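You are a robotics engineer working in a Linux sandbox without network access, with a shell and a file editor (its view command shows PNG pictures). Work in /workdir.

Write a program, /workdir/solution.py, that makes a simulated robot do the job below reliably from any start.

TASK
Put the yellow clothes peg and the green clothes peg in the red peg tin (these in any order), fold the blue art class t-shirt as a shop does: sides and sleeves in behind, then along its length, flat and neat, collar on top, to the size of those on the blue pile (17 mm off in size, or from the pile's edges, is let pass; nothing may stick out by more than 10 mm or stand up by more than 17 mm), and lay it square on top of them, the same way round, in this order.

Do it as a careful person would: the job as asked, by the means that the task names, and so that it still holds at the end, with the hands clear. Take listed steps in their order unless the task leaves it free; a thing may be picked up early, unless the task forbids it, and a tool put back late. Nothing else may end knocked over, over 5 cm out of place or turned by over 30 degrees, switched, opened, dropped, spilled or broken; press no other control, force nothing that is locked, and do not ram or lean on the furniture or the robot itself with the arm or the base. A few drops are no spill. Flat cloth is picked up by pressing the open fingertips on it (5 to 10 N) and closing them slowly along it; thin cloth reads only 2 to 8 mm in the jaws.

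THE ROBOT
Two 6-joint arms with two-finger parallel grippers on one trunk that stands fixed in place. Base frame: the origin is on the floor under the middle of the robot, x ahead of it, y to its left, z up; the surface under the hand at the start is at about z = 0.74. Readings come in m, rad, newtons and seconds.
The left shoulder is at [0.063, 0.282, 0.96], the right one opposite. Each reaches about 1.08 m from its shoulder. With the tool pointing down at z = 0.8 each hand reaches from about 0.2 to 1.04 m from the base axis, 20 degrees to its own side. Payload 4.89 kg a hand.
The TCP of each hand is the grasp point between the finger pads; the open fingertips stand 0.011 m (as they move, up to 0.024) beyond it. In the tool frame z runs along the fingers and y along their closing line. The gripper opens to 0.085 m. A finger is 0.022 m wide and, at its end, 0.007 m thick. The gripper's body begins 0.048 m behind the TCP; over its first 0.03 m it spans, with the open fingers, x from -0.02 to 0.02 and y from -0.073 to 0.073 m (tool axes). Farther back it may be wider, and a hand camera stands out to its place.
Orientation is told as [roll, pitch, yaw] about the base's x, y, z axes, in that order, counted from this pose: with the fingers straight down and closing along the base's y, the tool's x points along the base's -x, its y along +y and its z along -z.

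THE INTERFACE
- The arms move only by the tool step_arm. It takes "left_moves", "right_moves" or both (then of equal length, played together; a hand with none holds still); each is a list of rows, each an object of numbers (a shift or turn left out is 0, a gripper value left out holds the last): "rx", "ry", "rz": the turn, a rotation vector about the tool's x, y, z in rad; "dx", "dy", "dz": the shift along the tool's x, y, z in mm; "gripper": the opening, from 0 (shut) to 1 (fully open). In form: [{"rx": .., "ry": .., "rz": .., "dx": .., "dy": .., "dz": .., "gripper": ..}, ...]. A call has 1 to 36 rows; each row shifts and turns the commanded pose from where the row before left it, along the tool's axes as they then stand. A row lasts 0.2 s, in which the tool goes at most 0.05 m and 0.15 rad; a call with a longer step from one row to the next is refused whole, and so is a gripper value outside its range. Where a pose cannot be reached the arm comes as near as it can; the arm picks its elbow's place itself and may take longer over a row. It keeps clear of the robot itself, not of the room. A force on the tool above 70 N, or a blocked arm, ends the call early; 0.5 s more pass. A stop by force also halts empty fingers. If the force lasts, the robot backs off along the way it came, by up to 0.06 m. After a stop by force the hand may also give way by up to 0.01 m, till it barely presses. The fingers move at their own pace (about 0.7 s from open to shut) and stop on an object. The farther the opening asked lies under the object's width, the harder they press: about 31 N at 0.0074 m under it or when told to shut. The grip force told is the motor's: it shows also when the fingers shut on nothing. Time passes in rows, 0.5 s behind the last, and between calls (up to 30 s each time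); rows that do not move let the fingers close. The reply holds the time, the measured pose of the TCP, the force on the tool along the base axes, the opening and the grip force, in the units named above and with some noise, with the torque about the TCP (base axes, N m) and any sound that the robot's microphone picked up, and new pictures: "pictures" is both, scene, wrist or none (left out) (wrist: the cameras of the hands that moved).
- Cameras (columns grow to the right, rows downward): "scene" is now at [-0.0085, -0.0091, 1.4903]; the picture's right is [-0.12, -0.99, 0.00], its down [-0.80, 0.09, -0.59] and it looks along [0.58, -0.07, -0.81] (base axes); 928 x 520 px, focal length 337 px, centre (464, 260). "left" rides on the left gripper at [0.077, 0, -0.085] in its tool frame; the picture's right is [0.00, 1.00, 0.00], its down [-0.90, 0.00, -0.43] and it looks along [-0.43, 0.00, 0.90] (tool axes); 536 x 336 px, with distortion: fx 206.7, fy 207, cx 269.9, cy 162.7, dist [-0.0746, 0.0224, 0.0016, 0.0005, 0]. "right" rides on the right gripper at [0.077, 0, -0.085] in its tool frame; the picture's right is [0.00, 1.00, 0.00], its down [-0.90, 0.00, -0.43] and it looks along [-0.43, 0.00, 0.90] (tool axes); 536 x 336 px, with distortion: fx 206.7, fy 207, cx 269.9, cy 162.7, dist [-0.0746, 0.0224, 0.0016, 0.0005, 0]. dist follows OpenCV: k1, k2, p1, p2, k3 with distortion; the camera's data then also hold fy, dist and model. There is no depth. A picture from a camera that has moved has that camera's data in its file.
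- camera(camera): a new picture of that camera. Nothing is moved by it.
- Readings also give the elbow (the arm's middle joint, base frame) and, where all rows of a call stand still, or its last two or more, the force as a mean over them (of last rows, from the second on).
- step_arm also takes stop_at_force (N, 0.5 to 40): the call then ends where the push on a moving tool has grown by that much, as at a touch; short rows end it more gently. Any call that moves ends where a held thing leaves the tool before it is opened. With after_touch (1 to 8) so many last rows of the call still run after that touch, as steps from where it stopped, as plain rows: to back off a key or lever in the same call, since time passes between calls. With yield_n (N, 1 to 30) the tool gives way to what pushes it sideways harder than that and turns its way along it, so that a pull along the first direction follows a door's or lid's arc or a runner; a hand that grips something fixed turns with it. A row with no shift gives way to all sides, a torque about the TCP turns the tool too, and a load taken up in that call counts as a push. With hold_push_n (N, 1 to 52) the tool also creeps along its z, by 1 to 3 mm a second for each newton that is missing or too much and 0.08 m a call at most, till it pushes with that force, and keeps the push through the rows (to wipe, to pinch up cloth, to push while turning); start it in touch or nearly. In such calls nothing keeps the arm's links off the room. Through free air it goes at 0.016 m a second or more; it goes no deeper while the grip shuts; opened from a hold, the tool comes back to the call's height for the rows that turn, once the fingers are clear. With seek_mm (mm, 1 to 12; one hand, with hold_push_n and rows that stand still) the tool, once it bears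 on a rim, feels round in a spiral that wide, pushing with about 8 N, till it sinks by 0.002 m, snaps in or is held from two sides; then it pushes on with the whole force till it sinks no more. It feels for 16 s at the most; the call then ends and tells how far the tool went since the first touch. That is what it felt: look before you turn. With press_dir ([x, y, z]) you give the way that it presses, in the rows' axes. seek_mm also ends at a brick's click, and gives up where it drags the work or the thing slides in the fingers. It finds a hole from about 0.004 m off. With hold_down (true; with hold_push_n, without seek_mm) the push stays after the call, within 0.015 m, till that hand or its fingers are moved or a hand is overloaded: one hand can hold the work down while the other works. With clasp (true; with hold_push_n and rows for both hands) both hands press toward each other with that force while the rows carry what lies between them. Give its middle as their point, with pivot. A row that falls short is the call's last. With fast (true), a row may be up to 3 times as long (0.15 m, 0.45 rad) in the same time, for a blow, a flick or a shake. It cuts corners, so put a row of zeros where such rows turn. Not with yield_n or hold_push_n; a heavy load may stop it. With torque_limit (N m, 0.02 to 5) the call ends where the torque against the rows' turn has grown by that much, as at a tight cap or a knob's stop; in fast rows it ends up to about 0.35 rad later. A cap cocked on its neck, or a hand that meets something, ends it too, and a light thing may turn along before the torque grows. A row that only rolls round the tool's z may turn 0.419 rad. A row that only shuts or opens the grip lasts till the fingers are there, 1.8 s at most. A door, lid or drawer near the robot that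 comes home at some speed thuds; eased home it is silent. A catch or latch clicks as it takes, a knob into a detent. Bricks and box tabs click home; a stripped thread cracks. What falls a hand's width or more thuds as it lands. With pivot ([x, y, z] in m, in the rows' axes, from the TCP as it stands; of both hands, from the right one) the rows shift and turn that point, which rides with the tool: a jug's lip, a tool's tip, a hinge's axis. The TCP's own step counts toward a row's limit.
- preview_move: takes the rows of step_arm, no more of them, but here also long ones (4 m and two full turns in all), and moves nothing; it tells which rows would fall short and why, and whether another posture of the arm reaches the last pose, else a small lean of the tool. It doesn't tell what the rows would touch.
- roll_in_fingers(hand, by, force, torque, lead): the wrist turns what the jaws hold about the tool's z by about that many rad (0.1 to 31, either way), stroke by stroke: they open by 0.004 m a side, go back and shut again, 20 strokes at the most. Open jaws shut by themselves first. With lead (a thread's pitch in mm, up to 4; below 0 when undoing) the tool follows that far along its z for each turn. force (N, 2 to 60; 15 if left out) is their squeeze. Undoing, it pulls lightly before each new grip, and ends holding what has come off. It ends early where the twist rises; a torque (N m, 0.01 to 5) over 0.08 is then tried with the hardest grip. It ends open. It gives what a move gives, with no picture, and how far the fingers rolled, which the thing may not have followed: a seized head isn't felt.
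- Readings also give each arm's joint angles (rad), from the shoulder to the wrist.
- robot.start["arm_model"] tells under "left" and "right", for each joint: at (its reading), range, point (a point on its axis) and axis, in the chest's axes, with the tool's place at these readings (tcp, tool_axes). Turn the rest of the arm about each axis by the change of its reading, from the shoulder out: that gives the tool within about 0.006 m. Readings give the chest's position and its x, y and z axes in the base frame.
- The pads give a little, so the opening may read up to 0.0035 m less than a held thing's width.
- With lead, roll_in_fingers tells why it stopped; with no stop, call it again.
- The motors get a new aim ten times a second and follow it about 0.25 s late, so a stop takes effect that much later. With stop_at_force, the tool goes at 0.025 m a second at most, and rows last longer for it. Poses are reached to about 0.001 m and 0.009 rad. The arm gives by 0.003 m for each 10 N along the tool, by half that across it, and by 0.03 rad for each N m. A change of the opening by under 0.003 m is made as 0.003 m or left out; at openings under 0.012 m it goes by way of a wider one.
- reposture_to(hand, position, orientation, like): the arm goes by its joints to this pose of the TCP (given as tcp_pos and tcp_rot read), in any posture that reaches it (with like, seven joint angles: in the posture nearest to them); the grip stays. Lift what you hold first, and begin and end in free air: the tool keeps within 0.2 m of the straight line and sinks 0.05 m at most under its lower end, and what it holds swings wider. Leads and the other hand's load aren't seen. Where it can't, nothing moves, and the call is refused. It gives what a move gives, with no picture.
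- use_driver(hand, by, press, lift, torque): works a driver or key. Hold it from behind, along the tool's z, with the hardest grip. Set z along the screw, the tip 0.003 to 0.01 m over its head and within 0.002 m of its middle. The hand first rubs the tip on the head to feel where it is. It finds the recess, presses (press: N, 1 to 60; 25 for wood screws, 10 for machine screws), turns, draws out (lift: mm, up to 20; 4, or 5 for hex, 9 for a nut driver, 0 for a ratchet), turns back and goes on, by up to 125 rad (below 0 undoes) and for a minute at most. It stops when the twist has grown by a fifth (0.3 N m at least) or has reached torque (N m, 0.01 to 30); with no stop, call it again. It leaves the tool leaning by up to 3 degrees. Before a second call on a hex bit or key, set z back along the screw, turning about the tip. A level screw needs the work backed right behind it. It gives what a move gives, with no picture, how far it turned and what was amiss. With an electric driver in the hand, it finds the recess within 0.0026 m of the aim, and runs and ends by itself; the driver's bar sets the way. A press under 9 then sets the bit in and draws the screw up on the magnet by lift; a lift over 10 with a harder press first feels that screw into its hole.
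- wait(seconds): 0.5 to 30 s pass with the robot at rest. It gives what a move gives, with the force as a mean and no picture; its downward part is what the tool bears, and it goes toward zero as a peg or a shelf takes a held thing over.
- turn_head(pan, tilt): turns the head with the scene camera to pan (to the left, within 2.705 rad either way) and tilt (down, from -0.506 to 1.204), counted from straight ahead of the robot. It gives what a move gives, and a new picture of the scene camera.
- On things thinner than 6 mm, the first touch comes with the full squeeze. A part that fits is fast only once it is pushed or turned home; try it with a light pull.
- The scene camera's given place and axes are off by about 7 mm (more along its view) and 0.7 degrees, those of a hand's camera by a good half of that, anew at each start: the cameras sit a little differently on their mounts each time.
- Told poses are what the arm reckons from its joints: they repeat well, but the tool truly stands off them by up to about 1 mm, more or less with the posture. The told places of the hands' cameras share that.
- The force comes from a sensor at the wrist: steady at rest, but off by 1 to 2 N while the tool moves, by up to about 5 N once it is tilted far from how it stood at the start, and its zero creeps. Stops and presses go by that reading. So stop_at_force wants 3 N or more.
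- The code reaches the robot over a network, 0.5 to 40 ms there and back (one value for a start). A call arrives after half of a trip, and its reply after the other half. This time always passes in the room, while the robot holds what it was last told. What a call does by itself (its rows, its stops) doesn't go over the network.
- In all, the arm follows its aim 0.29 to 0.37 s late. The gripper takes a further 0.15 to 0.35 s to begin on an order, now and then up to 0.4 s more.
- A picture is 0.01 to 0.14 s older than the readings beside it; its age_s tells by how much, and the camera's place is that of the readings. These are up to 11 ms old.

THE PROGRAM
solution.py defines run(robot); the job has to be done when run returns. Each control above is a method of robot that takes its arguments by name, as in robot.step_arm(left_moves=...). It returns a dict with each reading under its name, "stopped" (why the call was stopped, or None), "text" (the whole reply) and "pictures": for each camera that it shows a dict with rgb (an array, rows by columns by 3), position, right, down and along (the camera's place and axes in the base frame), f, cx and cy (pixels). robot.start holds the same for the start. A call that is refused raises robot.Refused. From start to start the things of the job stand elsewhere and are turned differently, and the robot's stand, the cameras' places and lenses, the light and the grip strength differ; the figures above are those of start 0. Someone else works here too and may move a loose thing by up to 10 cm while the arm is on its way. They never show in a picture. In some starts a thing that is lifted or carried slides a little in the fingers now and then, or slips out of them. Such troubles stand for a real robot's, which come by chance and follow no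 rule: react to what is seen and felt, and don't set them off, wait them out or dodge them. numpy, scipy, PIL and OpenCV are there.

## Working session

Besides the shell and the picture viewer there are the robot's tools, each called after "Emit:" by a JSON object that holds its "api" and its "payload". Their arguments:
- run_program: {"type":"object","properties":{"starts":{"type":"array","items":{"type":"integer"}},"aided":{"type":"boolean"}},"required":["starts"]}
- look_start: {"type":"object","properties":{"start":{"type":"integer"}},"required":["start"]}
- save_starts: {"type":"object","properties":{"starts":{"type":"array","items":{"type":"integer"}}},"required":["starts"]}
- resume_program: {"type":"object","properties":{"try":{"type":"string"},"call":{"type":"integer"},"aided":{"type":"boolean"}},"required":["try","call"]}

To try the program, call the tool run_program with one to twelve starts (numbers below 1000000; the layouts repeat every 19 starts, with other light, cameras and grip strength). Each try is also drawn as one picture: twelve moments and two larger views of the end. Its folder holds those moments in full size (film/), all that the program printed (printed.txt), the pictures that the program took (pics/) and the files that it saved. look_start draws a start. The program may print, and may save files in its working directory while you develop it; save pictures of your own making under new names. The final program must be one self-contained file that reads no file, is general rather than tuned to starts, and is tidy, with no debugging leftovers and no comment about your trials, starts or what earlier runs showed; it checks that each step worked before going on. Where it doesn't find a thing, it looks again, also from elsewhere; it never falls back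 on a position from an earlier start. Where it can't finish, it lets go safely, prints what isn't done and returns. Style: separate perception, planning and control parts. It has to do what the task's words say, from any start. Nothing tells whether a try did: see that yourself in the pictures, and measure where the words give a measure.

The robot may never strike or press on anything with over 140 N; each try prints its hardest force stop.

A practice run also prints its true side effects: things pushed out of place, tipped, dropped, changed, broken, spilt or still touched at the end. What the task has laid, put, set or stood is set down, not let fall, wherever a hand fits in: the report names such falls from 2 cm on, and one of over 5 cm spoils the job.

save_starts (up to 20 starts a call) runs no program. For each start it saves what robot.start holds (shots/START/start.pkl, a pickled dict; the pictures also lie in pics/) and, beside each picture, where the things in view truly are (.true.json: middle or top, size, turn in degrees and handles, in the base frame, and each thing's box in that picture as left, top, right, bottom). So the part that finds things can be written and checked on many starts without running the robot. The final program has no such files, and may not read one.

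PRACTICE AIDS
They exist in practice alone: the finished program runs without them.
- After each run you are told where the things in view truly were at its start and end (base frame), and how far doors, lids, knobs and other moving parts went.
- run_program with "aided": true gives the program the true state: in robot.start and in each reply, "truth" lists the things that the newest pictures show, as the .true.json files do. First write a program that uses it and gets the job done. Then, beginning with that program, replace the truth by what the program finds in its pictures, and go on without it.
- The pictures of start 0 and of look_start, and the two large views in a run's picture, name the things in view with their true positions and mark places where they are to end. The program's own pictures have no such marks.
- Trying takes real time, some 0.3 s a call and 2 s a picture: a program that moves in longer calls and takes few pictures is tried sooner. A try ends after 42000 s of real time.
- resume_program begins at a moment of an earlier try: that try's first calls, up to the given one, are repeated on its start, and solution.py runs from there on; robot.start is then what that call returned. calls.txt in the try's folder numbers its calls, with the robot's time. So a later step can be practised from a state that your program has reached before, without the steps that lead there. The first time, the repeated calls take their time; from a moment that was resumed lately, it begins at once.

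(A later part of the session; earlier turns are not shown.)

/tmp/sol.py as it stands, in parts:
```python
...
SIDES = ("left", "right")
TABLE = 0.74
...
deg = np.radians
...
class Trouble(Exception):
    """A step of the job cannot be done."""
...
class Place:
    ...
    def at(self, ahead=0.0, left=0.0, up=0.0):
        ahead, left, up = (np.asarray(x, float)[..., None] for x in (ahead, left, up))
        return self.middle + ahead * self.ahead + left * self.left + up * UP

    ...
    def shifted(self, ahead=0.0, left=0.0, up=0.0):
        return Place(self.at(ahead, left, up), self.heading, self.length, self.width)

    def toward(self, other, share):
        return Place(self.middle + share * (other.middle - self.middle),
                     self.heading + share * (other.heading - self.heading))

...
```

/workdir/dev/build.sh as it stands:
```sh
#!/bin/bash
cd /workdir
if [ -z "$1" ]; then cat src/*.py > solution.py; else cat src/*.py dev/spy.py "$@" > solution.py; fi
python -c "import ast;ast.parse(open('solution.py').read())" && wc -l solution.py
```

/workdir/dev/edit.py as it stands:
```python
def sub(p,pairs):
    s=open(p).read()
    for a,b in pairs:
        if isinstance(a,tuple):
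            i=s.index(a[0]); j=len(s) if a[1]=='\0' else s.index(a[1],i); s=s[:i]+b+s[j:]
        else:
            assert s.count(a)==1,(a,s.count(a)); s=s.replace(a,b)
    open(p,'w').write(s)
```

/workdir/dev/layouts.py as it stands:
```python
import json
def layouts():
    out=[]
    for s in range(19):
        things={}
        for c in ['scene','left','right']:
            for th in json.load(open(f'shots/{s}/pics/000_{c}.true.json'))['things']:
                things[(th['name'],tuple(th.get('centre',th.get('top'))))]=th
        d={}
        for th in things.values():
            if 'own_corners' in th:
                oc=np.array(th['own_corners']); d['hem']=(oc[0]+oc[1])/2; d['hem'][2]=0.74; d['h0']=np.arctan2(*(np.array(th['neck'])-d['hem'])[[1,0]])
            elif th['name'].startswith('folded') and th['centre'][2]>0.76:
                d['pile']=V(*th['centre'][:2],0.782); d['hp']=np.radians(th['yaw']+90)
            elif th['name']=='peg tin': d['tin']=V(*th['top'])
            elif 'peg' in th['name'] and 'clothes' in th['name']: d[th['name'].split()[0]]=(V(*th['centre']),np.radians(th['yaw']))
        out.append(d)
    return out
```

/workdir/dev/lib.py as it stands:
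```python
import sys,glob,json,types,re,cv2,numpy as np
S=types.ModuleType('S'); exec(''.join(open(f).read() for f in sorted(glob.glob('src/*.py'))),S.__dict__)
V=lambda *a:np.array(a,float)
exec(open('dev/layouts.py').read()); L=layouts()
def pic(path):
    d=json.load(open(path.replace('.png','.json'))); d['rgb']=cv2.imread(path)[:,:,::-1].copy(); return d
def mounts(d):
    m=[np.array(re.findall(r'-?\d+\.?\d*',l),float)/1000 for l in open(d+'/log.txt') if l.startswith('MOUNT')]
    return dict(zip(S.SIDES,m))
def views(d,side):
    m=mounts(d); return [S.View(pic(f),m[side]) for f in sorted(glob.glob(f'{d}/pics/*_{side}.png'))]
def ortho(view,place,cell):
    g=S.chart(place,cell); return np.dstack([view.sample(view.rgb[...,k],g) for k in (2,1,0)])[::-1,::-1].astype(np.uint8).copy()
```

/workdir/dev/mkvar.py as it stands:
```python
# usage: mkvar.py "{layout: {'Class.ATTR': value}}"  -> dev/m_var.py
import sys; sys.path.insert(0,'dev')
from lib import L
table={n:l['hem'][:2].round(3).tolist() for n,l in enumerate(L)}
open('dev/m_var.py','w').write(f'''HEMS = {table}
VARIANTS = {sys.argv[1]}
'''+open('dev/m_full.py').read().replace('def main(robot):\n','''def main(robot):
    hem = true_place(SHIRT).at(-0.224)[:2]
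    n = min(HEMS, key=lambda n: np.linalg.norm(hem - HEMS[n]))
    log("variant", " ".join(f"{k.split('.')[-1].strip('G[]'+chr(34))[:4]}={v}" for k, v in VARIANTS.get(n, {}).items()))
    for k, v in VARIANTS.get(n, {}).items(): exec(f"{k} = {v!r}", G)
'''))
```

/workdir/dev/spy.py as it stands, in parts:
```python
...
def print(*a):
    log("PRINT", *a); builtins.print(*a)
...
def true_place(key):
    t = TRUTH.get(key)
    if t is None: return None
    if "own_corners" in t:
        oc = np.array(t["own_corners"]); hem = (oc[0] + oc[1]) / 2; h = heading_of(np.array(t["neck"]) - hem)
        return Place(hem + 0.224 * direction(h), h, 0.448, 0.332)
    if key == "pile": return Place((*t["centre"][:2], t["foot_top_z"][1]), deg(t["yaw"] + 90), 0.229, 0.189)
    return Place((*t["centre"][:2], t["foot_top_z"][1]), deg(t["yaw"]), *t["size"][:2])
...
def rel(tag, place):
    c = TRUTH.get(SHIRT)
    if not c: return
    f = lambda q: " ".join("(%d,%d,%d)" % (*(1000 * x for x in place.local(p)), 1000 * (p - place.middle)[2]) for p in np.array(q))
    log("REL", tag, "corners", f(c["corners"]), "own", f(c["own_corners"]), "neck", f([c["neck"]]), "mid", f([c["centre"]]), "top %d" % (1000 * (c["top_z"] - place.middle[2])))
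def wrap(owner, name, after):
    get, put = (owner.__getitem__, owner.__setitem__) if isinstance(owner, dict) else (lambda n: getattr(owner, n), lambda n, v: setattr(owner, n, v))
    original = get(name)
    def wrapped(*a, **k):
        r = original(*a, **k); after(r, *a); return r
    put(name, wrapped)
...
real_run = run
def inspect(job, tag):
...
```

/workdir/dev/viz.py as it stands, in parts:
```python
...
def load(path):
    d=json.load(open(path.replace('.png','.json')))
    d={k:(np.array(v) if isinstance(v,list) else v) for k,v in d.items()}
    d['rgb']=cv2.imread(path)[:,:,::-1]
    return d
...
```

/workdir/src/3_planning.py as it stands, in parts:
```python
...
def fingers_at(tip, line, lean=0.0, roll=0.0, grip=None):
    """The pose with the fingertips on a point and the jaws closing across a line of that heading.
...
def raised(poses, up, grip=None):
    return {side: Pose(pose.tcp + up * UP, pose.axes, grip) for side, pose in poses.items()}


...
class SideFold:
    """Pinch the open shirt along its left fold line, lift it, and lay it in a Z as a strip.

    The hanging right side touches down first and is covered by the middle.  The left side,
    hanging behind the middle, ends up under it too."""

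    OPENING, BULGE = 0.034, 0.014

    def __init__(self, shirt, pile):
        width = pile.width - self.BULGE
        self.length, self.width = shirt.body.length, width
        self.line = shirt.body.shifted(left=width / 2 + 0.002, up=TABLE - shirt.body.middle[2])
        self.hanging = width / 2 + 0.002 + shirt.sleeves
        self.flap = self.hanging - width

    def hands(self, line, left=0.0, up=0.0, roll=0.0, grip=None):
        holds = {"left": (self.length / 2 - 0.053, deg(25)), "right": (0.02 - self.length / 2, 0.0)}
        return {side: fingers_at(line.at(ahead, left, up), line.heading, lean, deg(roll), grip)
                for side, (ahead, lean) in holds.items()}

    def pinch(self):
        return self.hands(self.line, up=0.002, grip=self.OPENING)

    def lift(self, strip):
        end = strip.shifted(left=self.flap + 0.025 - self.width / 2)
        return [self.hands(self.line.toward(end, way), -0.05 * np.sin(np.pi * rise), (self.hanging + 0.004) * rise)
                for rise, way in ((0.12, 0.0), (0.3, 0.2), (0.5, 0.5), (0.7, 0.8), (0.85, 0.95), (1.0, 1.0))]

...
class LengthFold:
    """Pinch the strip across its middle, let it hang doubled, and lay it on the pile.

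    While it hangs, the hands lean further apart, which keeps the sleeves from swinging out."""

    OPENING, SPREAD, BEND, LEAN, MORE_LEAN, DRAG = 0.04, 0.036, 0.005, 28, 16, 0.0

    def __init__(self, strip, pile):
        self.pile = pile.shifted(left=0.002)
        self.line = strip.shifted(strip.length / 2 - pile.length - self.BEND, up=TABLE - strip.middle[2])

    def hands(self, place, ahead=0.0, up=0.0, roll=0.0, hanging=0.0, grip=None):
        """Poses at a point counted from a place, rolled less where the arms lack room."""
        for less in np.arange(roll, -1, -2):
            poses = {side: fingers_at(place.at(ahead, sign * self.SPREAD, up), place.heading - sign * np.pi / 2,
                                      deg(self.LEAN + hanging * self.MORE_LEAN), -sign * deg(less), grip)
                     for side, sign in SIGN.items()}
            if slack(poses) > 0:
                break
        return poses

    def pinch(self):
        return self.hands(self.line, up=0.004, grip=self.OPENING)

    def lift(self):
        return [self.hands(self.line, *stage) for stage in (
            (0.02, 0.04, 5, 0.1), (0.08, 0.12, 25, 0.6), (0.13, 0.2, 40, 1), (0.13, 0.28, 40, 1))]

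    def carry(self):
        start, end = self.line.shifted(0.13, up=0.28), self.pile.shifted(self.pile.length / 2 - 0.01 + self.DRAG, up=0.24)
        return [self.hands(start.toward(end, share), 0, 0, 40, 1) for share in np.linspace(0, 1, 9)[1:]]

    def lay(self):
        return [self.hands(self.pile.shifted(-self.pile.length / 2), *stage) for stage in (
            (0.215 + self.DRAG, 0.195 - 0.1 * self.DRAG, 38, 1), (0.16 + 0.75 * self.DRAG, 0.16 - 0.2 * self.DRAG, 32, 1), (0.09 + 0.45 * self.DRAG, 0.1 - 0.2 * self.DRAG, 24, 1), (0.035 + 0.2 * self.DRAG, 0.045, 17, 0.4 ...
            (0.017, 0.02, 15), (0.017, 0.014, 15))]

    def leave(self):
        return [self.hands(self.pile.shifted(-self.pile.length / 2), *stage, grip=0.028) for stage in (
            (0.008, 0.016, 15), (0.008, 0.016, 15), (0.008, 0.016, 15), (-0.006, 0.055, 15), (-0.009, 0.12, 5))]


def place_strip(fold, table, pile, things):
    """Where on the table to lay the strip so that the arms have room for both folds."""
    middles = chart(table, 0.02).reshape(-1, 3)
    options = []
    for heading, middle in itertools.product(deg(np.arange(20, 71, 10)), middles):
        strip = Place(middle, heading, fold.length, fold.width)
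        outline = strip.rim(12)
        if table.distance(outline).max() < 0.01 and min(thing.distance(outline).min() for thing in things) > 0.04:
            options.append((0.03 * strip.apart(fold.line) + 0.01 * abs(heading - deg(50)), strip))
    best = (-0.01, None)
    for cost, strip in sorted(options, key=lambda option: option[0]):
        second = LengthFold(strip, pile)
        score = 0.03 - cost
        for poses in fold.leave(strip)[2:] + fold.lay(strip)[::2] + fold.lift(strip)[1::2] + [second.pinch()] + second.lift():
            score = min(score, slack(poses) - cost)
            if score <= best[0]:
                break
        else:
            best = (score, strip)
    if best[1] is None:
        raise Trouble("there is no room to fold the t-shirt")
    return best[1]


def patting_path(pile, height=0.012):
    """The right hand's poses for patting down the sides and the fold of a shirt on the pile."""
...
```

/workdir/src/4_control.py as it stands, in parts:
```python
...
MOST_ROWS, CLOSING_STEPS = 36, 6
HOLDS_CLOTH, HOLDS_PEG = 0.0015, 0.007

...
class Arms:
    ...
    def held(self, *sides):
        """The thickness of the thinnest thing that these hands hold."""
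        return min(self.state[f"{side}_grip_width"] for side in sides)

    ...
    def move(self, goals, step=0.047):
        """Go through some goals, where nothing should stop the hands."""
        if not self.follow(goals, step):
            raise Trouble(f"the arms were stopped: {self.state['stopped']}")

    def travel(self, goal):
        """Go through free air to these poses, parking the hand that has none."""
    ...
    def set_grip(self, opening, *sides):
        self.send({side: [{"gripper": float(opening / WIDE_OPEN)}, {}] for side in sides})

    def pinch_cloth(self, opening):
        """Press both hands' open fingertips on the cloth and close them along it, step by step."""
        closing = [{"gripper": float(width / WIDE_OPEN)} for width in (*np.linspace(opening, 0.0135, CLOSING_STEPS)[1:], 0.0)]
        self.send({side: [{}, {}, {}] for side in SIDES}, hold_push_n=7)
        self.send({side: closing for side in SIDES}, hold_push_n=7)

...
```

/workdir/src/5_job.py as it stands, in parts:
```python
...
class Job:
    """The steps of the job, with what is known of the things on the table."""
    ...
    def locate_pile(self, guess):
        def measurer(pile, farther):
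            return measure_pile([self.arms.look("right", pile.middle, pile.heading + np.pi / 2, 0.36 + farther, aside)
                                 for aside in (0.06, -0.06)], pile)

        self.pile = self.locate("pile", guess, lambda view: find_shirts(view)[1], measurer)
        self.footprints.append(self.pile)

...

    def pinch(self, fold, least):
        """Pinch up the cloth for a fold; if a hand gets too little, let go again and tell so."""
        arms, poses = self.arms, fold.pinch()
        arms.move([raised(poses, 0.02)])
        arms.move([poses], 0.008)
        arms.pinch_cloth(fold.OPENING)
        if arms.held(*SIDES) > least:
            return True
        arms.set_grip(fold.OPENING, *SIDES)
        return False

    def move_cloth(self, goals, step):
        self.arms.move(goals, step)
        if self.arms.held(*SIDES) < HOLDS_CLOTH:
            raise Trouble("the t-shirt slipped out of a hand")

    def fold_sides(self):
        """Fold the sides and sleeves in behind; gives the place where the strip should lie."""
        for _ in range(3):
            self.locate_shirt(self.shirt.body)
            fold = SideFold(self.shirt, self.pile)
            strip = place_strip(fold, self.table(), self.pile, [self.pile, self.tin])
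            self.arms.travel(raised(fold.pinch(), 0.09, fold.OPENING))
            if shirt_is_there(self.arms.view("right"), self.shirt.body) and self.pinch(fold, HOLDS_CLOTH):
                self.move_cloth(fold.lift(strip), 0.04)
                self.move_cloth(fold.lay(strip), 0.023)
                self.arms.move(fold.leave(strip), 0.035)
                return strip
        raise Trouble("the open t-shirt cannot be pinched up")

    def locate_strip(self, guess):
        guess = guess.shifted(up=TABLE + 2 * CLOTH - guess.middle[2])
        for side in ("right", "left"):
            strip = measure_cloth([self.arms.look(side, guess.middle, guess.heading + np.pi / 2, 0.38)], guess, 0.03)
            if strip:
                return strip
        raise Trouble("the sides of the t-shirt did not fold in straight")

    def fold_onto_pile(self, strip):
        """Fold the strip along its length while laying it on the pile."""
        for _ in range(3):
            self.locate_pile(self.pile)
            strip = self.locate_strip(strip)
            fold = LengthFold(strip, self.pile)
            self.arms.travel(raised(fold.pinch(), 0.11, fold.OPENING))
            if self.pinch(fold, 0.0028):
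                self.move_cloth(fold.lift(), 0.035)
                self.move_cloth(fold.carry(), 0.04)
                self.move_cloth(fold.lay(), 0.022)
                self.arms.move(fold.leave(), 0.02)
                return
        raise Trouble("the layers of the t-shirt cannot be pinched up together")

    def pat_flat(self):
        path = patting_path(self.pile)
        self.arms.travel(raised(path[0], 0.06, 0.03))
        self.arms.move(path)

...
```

View /workdir/view/a.png

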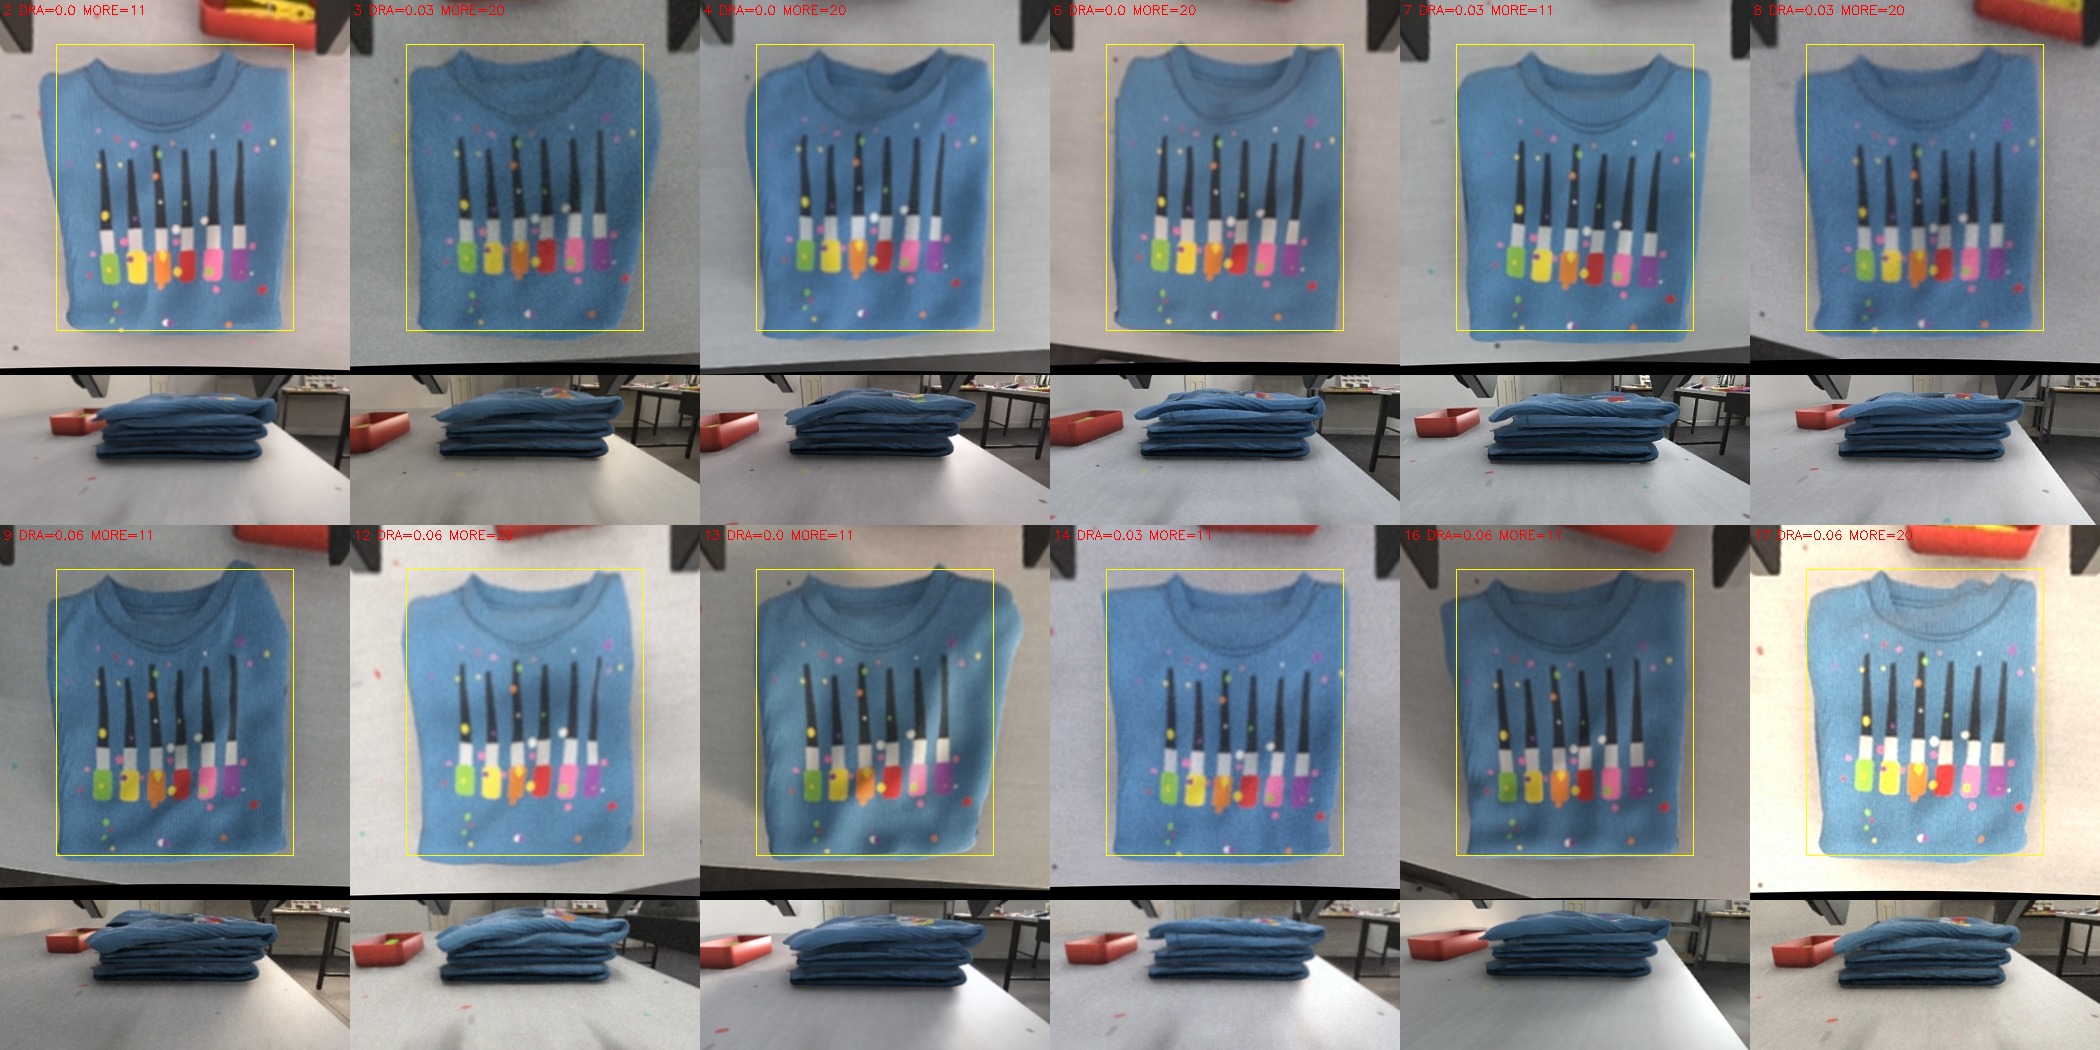

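```bash
cd /workdir && for f in dev/e{1,2,3,4,5,6,7,8,9,10,11}.py; do echo "== $f $(wc -l < $f)"; grep -n "^def \|^#\|\"\"\"" $f | head -12; done; cat start0/pics/000_scene.true.json 2>/dev/null | head -0; python - <<'E'
import json
t=json.load(open('/workdir/shots/222/pics/000_scene.true.json')) if True else None
for x in (t if isinstance(t,list) else t.get('things',t)):
    if 'shirt' in x['name']: print(x)
E
```

```text
== dev/e1.py 16
1:def run(robot):
== dev/e2.py 35
2:def run(robot):
== dev/e3.py 29
1:def run(robot):
== dev/e4.py 44
1:def run(robot):
== dev/e5.py 16
1:def run(robot):
== dev/e6.py 54
2:def run(robot):
== dev/e7.py 29
2:def run(robot):
== dev/e8.py 13
2:def run(robot):
== dev/e9.py 12
2:def run(robot):
== dev/e10.py 49
3:def strip(X, centre, h1, W):
19:def foldD(X, centre, h1, P):
43:def run(robot):
== dev/e11.py 18
2:def run(robot):
{'name': 'blue art class t-shirt', 'centre': [0.767, 0.151, 0.742], 'corners': [[0.526, 0.303, 0.742], [0.546, -0.029, 0.742], [0.897, -0.093, 0.743], [0.866, 0.41, 0.743]], 'top_z': 0.748, 'own_corners': [[0.526, 0.303, 0.742], [0.546, -0.029, 0.742], [0.897, -0.093, 0.743], [0.866, 0.41, 0.743]], 'lies_open': 1.0, 'neck': [0.97, 0.164, 0.742], 'box': [381, 195, 542, 309]}
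{'name': 'folded blue t-shirt', 'centre': [0.618, -0.23, 0.771], 'size': [0.189, 0.229, 0.021], 'yaw': -86.0, 'tilt': 0, 'foot_top_z': [0.761, 0.782], 'box': [554, 259, 634, 331]}
{'name': 'folded blue t-shirt', 'centre': [0.63, -0.224, 0.75], 'size': [0.189, 0.229, 0.021], 'yaw': -89.0, 'tilt': 0, 'foot_top_z': [0.738, 0.762], 'box': [552, 265, 626, 334]}
```

```bash
cd /workdir && cat dev/e6.py dev/e7.py dev/e10.py | cut -c1-210; ls runs | sed 's/_start.*//' | uniq -c | tr '\n' ' '; grep -c . runs/019_start13/calls.txt; sed -n 135,160p runs/019_start13/calls.txt | cut -c1-150
```

```text
VAR = {32:{}, 51:dict(BB=0.042,lean=(25,25)), 70:dict(BB=0.072), 89:dict(extra=20), 108:dict(taper=1), 127:dict(peel=0.0), 146:dict(op=0.065), 165:dict(spread=0.005), 184:dict(peel=-1.0), 203:dict(D=1)}
def run(robot):
    global BB
    X = Exp(robot, VAR); A=X.A; P=X.P; thr=X.thr
    hem,h0,pile,hp = X.hem,X.h0,X.pile,X.hp; u,v=frame(h0)
    centre,h1 = V(0.7316,0.157,TABLE), rad(40); u1,v1=frame(h1)
    mid0 = hem+AM*u+B1*v; OP=0.034
    def tp(ps, dv=0, dz=0, vv=v):
        if not P.get("taper"): return ps
        return [dict(right=p["right"], left=(p["left"][0]+dv*vv+dz*Z,)+p["left"][1:]) for p in ps]
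    thr(tp([pose1(mid0,h0,0,0.10,g=OP), pose1(mid0,h0,0,0.015)],-0.01), "over")
    thr(tp([pose1(mid0,h0,0,0.002)],-0.01), "near", step=0.007)
    X.pinch(OP,"pinch1")
    thr(lift1(hem,h0,centre,h1), "lift", step=0.04)
    thr(tp(lay1(centre,h1,0),0,-0.018), "lay0", step=0.025)
    thr(tp(lay1(centre,h1,1),-0.01,-0.01,v1)+tp(lay1(centre,h1,2),-0.018,0,v1), "lay2", step=0.022)
    f2=centre-WID/2*v1
    thr(tp([pose1(f2,h1,0.176,0.014,54,0.016)]*2+[pose1(f2,h1,0.205,0.018,54), pose1(f2,h1,0.23,0.09,30), pose1(f2,h1,0.20,0.22,0)],-0.018,0,v1), "away", step=0.035, pictures="both")
    X.rel("strip",centre,h1)
    c=A.cloth(); q=np.array(c["corners"]); a=(q-centre)@u1; b=(q-centre)@v1
    a0=np.sort(a)[:2].mean(); OP=P.get("op",0.040); BB=P.get("BB",0.058)
    ll,lr=P.get("lean",(25,10)); LEAN2.update(left=-rad(ll),right=rad(lr))
    mid=centre+(a0+(0.38 if P.get("D") else 0.207))*u1+b.mean()*v1
    r0=15 if P.get("D") else 0
    thr([pose2(mid,h1,0,0.15,g=OP), pose2(mid,h1,0,0.03)], "over2")
    thr([pose2(mid,h1,0,0.004)], "near2", step=0.009)
    X.pinch(OP,"pinch2")
    up,vp=frame(hp)
    def carry(m0,m1,r0,r1,n=8):
        thr([pose2(m0+(m1-m0)*i/n,h1+(hp-h1)*i/n,0,0,r0+(r1-r0)*i/n) for i in range(1,n+1)], "carried", step=0.04, pictures="both")
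        X.rel("hang",m1,hp)
    if P.get("D"):
        thr([pose2(mid,h1,*x) for x in ((-0.02,0.04,0),(-0.15,0.18,20),(-0.28,0.32,40),(-0.30,0.44,50))], "lift2", step=0.035, pictures="both")
        carry(mid-0.30*u1+0.44*Z, pile+0.10*up+0.40*Z,50,50)
        thr([pose2(pile,hp,*x) for x in ((0.08,0.355,50),(-0.02,0.27,40),(-0.125,0.175,20))], "put1", step=0.025, pictures="both")
        thr([pose2(pile,hp,*x) for x in ((-0.07,0.16,10),(-0.01,0.11,0),(0.035,0.05,0),(0.055,0.014,0))], "put2", step=0.022, pictures="both")
        thr([pose2(pile,hp,0.055,0.012,0,0.02),pose2(pile,hp,0.057,0.012,0,0.045),pose2(pile,hp,0.06,0.012,0,0.06),pose2(pile,hp,0.06,0.012,0,0.06),pose2(pile,hp,0.06,0.15,0)], "away2", step=0.03)
    else:
        BB += P.get("spread",0)
        e=P.get("extra",0); pe=P.get("peel",1.0)
        ps=[]
        for k,(s,z,r) in enumerate(LIFT2[0]+LIFT2[1]):
            w=min(1,k/2); LEAN2.update(left=-rad(ll+e*w),right=rad(lr+e*w))
            ps.append(pose2(mid,h1,s*pe,z,min(r,40)*max(pe,0)))
        thr(ps, "lift2", step=0.028, pictures="both")
        carry(mid+0.13*pe*u1+0.28*Z, pile+0.095*up+0.235*Z, 40*max(pe,0), 40)
        thr([pose2(pile,hp,*x) for x in ((0.085,0.21,40),(0.05,0.18,36),(0.0,0.13,28))], "put1", step=0.022, pictures="both")
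        ps=[pose2(pile,hp,-0.055,0.07,20)]
        LEAN2.update(left=-rad(ll),right=rad(lr))
        d=(OP-0.04)/2
        thr(ps+[pose2(pile,hp,-0.095+d,0.010,12)], "put2", step=0.022, pictures="both")
        thr([pose2(pile,hp,-0.105+d,0.012,12,0.028)]*2+[pose2(pile,hp,-0.14,0.018,12), pose2(pile,hp,-0.14,0.12,5)], "away2", step=0.02)
    A.through(dict(left=[(pile+V(-0.0,0.33,0.2),axes(),0.085),(pile+V(0,0.17,0.075),axes(-rad(50),0,0)@rotm(Z,np.pi/2),0.085)], right=[(pile+V(-0.03,-0.02,0.2),axes(0,0,hp+0.7),0.085),(pile+V(0.0,0,0.2),axes(0,
    X.rel("final",pile,hp)

def run(robot):
    global BB
    X = Res(robot, (0.618,-0.23,0.782), 0.0698); A=X.A; thr=X.thr; pile,hp=X.pile,X.hp; up,vp=frame(hp)
    centre,h1 = V(0.7316,0.157,TABLE), rad(40); u1,v1=frame(h1)
    c=A.cloth(); q=np.array(c["corners"]); a=(q-centre)@u1; b=(q-centre)@v1
    a0=np.sort(a)[:2].mean(); OP=0.040; BB=0.035
    ll,lr=28,28; LEAN2.update(left=-rad(ll),right=rad(lr))
    mid=centre+(a0+0.207)*u1+b.mean()*v1
    thr([pose2(mid,h1,0,0.15,g=OP), pose2(mid,h1,0,0.03)], "over2")
    thr([pose2(mid,h1,0,0.004)], "near2", step=0.009)
    X.pinch(OP,"pinch2", n=2)
    ps=[]; e=8
    for k,(s,z,r) in enumerate(LIFT2[0]+LIFT2[1]):
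        w=min(1,k/2); LEAN2.update(left=-rad(ll+e*w),right=rad(lr+e*w))
        ps.append(pose2(mid,h1,s,z,min(r,40)))
    thr(ps, "lift2", step=0.035)
    m0,m1=mid+0.13*u1+0.28*Z, pile+0.095*up+0.235*Z
    thr([pose2(m0+(m1-m0)*i/8,h1+(hp-h1)*i/8,0,0,40) for i in range(1,9)], "carried", step=0.04, pictures="both")
    X.rel("hang",m1,hp)
    thr([pose2(pile,hp,*x) for x in ((0.09,0.21,40),(0.06,0.18,36),(0.01,0.13,28))], "put1", step=0.022, pictures="both")
    X.rel("put1",pile,hp)
    ps=[pose2(pile,hp,-0.045,0.07,20)]
    LEAN2.update(left=-rad(ll),right=rad(lr))
    thr(ps+[pose2(pile,hp,-0.088,0.010,15)], "put2", step=0.022, pictures="both")
    X.rel("put2",pile,hp)
    thr([pose2(pile,hp,-0.098,0.012,15,0.028)]*3, "open", pictures="wrist")
    thr([pose2(pile,hp,-0.112,0.05,15), pose2(pile,hp,-0.115,0.12,5)], "away2", step=0.02)
    X.views("end")
VAR = {21:dict(D=1), 40:dict(D=1,bb=0.052,at=0.395), 59:dict(D=1,bb=0.075,at=0.385), 78:dict(D=1,bb=0.06,at=0.405,op=0.05), 97:dict(D=1,bb=0.06,at=0.37), 116:dict(D=1,bb=0.06,peel=0.4),
       135:dict(W=0.172,extra=0), 154:dict(W=0.172,extra=8), 173:dict(W=0.172,BB=0.043,extra=8), 192:dict(W=0.172,op=0.055,extra=3,spread=0.003), 211:dict(W=0.178,BB=0.04,extra=4,spread=0.002), 230:dict(W=0.172
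def strip(X, centre, h1, W):
    global B1, WID, LAY1
    thr=X.thr; hem,h0=X.hem,X.h0; u,v=frame(h0); u1,v1=frame(h1)
    k=W/0.186; B1=0.095*k; WID=W
    LAY1=[[(0.15+(1-k)*0.093,0.322-(1-k)*0.095,0),(0.05,0.245-(1-k)*0.13,0),(-0.02,0.182*k,0)]]+[[(d*k,max(z*k,0.009),r) for d,z,r in L] for L in LAY1[1:]]
    mid0 = hem+AM*u+B1*v; OP=0.034
    thr([pose1(mid0,h0,0,0.10,g=OP), pose1(mid0,h0,0,0.015)], "over", step=0.05, turn=0.15)
    thr([pose1(mid0,h0,0,0.002)], "near", step=0.007)
    X.pinch(OP,"pinch1",n=2)
    thr(lift1(hem,h0,centre,h1), "lift", step=0.04)
    thr(lay1(centre,h1,0), "lay0", step=0.025)
    thr(lay1(centre,h1,1)+lay1(centre,h1,2), "lay2", step=0.022)
    f2=centre-WID/2*v1+(WID-0.186)*v1
    thr([pose1(f2,h1,0.176,0.014,54,0.016)]*2+[pose1(f2,h1,0.205,0.018,54), pose1(f2,h1,0.23,0.09,30), pose1(f2,h1,0.20,0.22,0)], "away", step=0.035, pictures="both")
    X.rel("strip",centre,h1)

def foldD(X, centre, h1, P):
    A=X.A; thr=X.thr; pile,hp=X.pile,X.hp; up,vp=frame(hp); u1,v1=frame(h1)
    c=A.cloth(); q=np.array(c["corners"]); a=(q-centre)@u1; b=(q-centre)@v1
    a0=np.sort(a)[:2].mean(); OP=P.get("op",0.040); bb=P.get("bb",0.062); at=P.get("at",0.395)
    mid=centre+(a0+at)*u1+b.mean()*v1
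    D=lambda m,h,s,z,r=0,g=None: poseD(m,h,s,z,r,g,bb,(35,3))
    thr([D(mid,h1,0,0.13,g=OP), D(mid,h1,0,0.03)], "over2", step=0.05, turn=0.15)
    thr([D(mid,h1,0,0.004)], "near2", step=0.009)
    X.pinch(OP,"pinch2", n=2)
    pe=P.get("peel",1.0); H=at+0.035
    thr([D(mid,h1,s*pe,z,r) for s,z,r in ((-0.01,0.03,0),(-0.14,0.19,15),(-0.27,0.32,25),(-0.34,H,30))], "lift2", step=0.035, pictures="scene")
    e=at-0.395
    m0,m1=mid-0.34*pe*u1+H*Z, pile+0.085*up+(0.40+e)*Z
    thr([D(m0+(m1-m0)*i/10,h1+(hp-h1)*i/10,0,0,30+4*i) for i in range(1,11)], "carried", step=0.04, pictures="both")
    X.rel("hang",m1,hp)
    f=pile-0.112*up
    thr([D(f,hp,d,z+e,r) for d,z,r in ((0.197,0.385,70),(0.18,0.355,65),(0.06,0.24,40),(-0.02,0.175,20))], "put1", step=0.025, pictures="both")
    X.rel("put1",pile,hp)
    k=1+e/0.165
    thr([D(f,hp,d*k,z*k,r) for d,z,r in ((0.03,0.16,15),(0.08,0.12,12),(0.125,0.07,10),(0.155,0.03,5),(0.162,0.011,0))], "put2", step=0.022, pictures="wrist")
    X.rel("put2",pile,hp)
    d=0.162*k
    thr([D(f,hp,d+OP/2*t,0.011,0,0.006+OP*t) for t in (0.25,0.5,0.75,1,1,1)]+[D(f,hp,d+OP/2,0.13)], "away2", step=0.03)

def run(robot):
    X = Exp(robot, VAR); X.__class__=Res; A=X.A; P=X.P
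    centre,h1 = (V(0.555,0.06,TABLE), rad(84)) if P.get("D") else (V(0.62,0.07,TABLE), rad(55))
    strip(X,centre,h1,P.get("W",0.186))
    if P.get("D"): foldD(X,centre,h1,P)
    else: foldM(X,centre,h1,dict(P,s0=-0.02,at=0.202))
    X.views("end")
      1 002       1 003       1 004       2 005       1 006      10 008       1 009       1 010       1 011      12 013       1 014       3 015      12 016      12 017      12 018      12 019       1 020       1 021 171
135 239.9 s step_arm
136 242.2 s step_arm
137 243.3 s wait
138 243.3 s camera
139 244.6 s step_arm
140 245.7 s wait
141 245.7 s camera
142 248.8 s step_arm
143 249.9 s wait
144 249.9 s camera
145 252.4 s step_arm
146 253.6 s step_arm
147 254.9 s step_arm
148 256.2 s step_arm
149 263.3 s step_arm
150 266.9 s step_arm
151 271.0 s step_arm
152 275.3 s step_arm
153 278.0 s step_arm
154 281.3 s step_arm
155 282.9 s step_arm
156 284.0 s wait
157 284.0 s camera
158 285.1 s wait
159 285.1 s camera
160 286.6 s step_arm
```

```bash
cd /workdir && python - <<'E'
import sys; sys.path.insert(0,'dev')
from edit import sub
sub('src/3_planning.py',[
('OPENING, BULGE = 0.034, 0.014','BULGE = 0.01'),
('''    def __init__(self, shirt, pile):
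        width = pile.width - self.BULGE
''','''    def __init__(self, shirt, pile):
        width = pile.width - self.BULGE
        self.opening = 0.034
'''),
('return self.hands(self.line, up=0.002, grip=self.OPENING)','return self.hands(self.line, up=0.002, grip=self.opening)'),
(('    OPENING, SPREAD, BEND, LEAN, MORE_LEAN, DRAG','    def hands(self, place'),'''    OPENINGS = (0.048, 0.058, 0.066)
    SPREAD, BEND, LEAN, MORE_LEAN = 0.036, 0.008, 28, 18

    def __init__(self, strip, pile, opening=OPENINGS[0]):
        self.opening = opening
        self.line = strip.shifted(strip.length / 2 - pile.length - self.BEND, up=TABLE - strip.middle[2])
        self.end = pile.shifted(0.4 * opening - pile.length / 2)

'''),
('return self.hands(self.line, up=0.004, grip=self.OPENING)','return self.hands(self.line, up=0.004, grip=self.opening)'),
(('    def carry(self):','def place_strip'),'''    def carry(self):
        start, end = self.line.shifted(0.13, up=0.28), self.end.shifted(0.228, up=0.24)
        return [self.hands(start.toward(end, share), 0, 0, 40, 1) for share in np.linspace(0, 1, 9)[1:]]

    def lay(self):
        return [self.hands(self.end, *stage) for stage in (
            (0.224, 0.192, 38, 1), (0.163, 0.155, 32, 1), (0.085, 0.095, 24, 1), (0.024, 0.045, 17, 0.4),
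            (0.001, 0.02, 15), (0.001, 0.014, 15))]

    def leave(self):
        return [self.hands(self.end, *stage, grip=0.028) for stage in (
            *3 * [(-0.008, 0.016, 15)], (-0.022, 0.055, 15), (-0.025, 0.12, 5))]


'''),
])
sub('src/4_control.py',[
('HOLDS_CLOTH, HOLDS_PEG = 0.0015, 0.007','HOLDS_CLOTH, HOLDS_LAYERS, HOLDS_PEG = 0.0015, 0.0043, 0.007'),
])
sub('src/5_job.py',[
(('    def pinch(self, fold, least):','    def move_cloth'),'''    def pinch(self, fold, least):
        """Pinch up the cloth for a fold; if a hand gets too little, let go again and tell so."""
        arms, poses = self.arms, fold.pinch()
        arms.move([raised(poses, 0.02, fold.opening)])
        arms.move([poses], 0.008)
        arms.pinch_cloth(fold.opening)
        if arms.held(*SIDES) > least:
            return True
        arms.set_grip(fold.opening, *SIDES)
        return False

'''),
('0.09, fold.OPENING','0.09, fold.opening'),
(('    def fold_onto_pile','    def pat_flat'),'''    def pinch_strip(self, strip):
        """Pinch up all layers of the strip, with a wider bite each time that a hand misses some."""
        *narrower, widest = (LengthFold(strip, self.pile, opening) for opening in LengthFold.OPENINGS)
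        self.arms.travel(raised(narrower[0].pinch(), 0.11, narrower[0].opening))
        for fold in narrower:
            if self.pinch(fold, HOLDS_LAYERS):
                return fold
        return widest if self.pinch(widest, HOLDS_CLOTH) else None

    def fold_onto_pile(self, strip):
        """Fold the strip along its length while laying it on the pile."""
        for _ in range(2):
            self.locate_pile(self.pile)
            strip = self.locate_strip(strip)
            fold = self.pinch_strip(strip)
            if fold:
                self.move_cloth(fold.lift(), 0.035)
                self.move_cloth(fold.carry(), 0.04)
                self.move_cloth(fold.lay(), 0.022)
                self.arms.move(fold.leave(), 0.02)
                return
        raise Trouble("the strip of the t-shirt cannot be pinched up")

'''),
])
E
cat > dev/m_full.py <<'E'
PUSH = None
def push_path(pile, inner, up, roll, stations):
    path = []
    for sign in (1, -1):
        for ahead in stations:
            for out, z in ((0.04, 0.06), (0.04, up), (0.0, up), (0.0, up), (0.012, up + 0.002), (0.025, 0.06)):
                path.append({"right": fingers_at(pile.at(ahead, sign * (inner + 0.011 + out), z), pile.heading + np.pi / 2, sign * deg(roll), grip=0.035)})
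    return path
def main(robot):
    wrap(Job, "move_cloth", lambda r, job, *a: rel("moved", true_place("pile")))
    def pat_flat(job):
        path = patting_path(job.pile)
        job.arms.travel(raised(path[0], 0.06, 0.03)); job.arms.move(path)
        inspect(job, "laid")
        if PUSH:
            push = push_path(job.pile, *PUSH)
            job.arms.travel(raised(push[0], 0.06, 0.035)); job.arms.move(push, 0.02); rel("pat", true_place("pile"))
            job.arms.move(path)
            inspect(job, "end")
    Job.pat_flat = pat_flat
    real_run(robot)
E
python dev/dry.py 2>&1 | cut -c1-200; python - <<'E'
print({s:s%19 for s in range(1000,1012)})
E
```

```text
0 t=183 calls 69 pics 31 cpu 2 {'strip': ([0.6, 0.06], 50), 'end': 'Done: the pegs are in the tin and the t-shirt lies folded on the pile.'} []
1 t=185 calls 69 pics 31 cpu 3 {'strip': ([0.7, 0.06], 50), 'end': 'Done: the pegs are in the tin and the t-shirt lies folded on the pile.'} []
2 t=220 calls 89 pics 35 cpu 4 {'relay': [[0.6, 0.27], [0.6, 0.27]], 'strip': ([0.7, 0.09], 50), 'end': 'Done: the pegs are in the tin and the t-shirt lies folded on the pile.'} []
3 t=200 calls 79 pics 33 cpu 6 {'relay': [[0.75, -0.15]], 'strip': ([0.73, 0.13], 40), 'end': 'Done: the pegs are in the tin and the t-shirt lies folded on the pile.'} []
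4 t=201 calls 79 pics 33 cpu 4 {'relay': [[0.64, 0.23]], 'strip': ([0.74, 0.09], 40), 'end': 'Done: the pegs are in the tin and the t-shirt lies folded on the pile.'} []
5 t=217 calls 89 pics 35 cpu 8 {'relay': [[0.47, 0.08], [0.47, 0.08]], 'strip': ([0.69, 0.2], 40), 'end': 'Done: the pegs are in the tin and the t-shirt lies folded on the pile.'} []
6 t=224 calls 89 pics 35 cpu 10 {'relay': [[0.47, 0.35], [0.71, -0.09]], 'strip': ([0.67, 0.15], 50), 'end': 'Done: the pegs are in the tin and the t-shirt lies folded on the pile.'} []
7 t=219 calls 89 pics 35 cpu 5 {'relay': [[0.62, 0.26], [0.62, 0.26]], 'strip': ([0.78, 0.14], 20), 'end': 'Done: the pegs are in the tin and the t-shirt lies folded on the pile.'} []
8 t=211 calls 79 pics 33 cpu 2 {'relay': [[0.64, 0.24]], 'strip': ([0.8, 0.14], 20), 'end': 'Done: the pegs are in the tin and the t-shirt lies folded on the pile.'} ['call 62 move/move_cloth -0.002']
9 t=226 calls 89 pics 35 cpu 3 {'relay': [[0.63, 0.39], [0.67, 0.35]], 'strip': ([0.79, 0.15], 20), 'end': 'Done: the pegs are in the tin and the t-shirt lies folded on the pile.'} ['call 73 move/fold
10 t=201 calls 79 pics 33 cpu 2 {'relay': [[0.56, 0.31]], 'strip': ([0.7, 0.11], 50), 'end': 'Done: the pegs are in the tin and the t-shirt lies folded on the pile.'} []
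11 t=184 calls 69 pics 31 cpu 2 {'strip': ([0.7, 0.1], 50), 'end': 'Done: the pegs are in the tin and the t-shirt lies folded on the pile.'} []
12 t=192 calls 79 pics 33 cpu 1 {'relay': [[0.49, 0.35]], 'strip': ([0.61, 0.17], 60), 'end': 'Done: the pegs are in the tin and the t-shirt lies folded on the pile.'} []
13 t=221 calls 89 pics 35 cpu 4 {'relay': [[0.62, 0.39], [0.62, 0.39]], 'strip': ([0.72, 0.17], 40), 'end': 'Done: the pegs are in the tin and the t-shirt lies folded on the pile.'} []
14 t=186 calls 69 pics 31 cpu 4 {'strip': ([0.7, 0.09], 50), 'end': 'Done: the pegs are in the tin and the t-shirt lies folded on the pile.'} []
15 t=186 calls 69 pics 31 cpu 3 {'strip': ([0.65, 0.04], 50), 'end': 'Done: the pegs are in the tin and the t-shirt lies folded on the pile.'} []
16 t=204 calls 79 pics 33 cpu 5 {'relay': [[0.57, 0.27]], 'strip': ([0.73, 0.15], 40), 'end': 'Done: the pegs are in the tin and the t-shirt lies folded on the pile.'} []
17 t=220 calls 89 pics 35 cpu 4 {'relay': [[0.62, 0.26], [0.62, 0.26]], 'strip': ([0.78, 0.12], 30), 'end': 'Done: the pegs are in the tin and the t-shirt lies folded on the pile.'} []
18 t=221 calls 89 pics 35 cpu 5 {'relay': [[0.71, -0.08], [0.73, -0.1]], 'strip': ([0.73, 0.14], 40), 'end': 'Done: the pegs are in the tin and the t-shirt lies folded on the pile.'} []
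{1000: 12, 1001: 13, 1002: 14, 1003: 15, 1004: 16, 1005: 17, 1006: 18, 1007: 0, 1008: 1, 1009: 2, 1010: 3, 1011: 4}
```

```bash
cd /workdir && python dev/mkvar.py "{**{n:{'PUSH':(0.090,0.003,0,(0.075,0.01))} for n in (12,13,14,15)},**{n:{'PUSH':(0.084,0.004,0,(0.075,0.01))} for n in (16,17,18,0)},**{n:{'PUSH':(0.097,-0.003,20,(0.075,0.01))} for n in (1,2,3,4)}}" && dev/build.sh dev/m_var.py
```

```text
1219 solution.py
```

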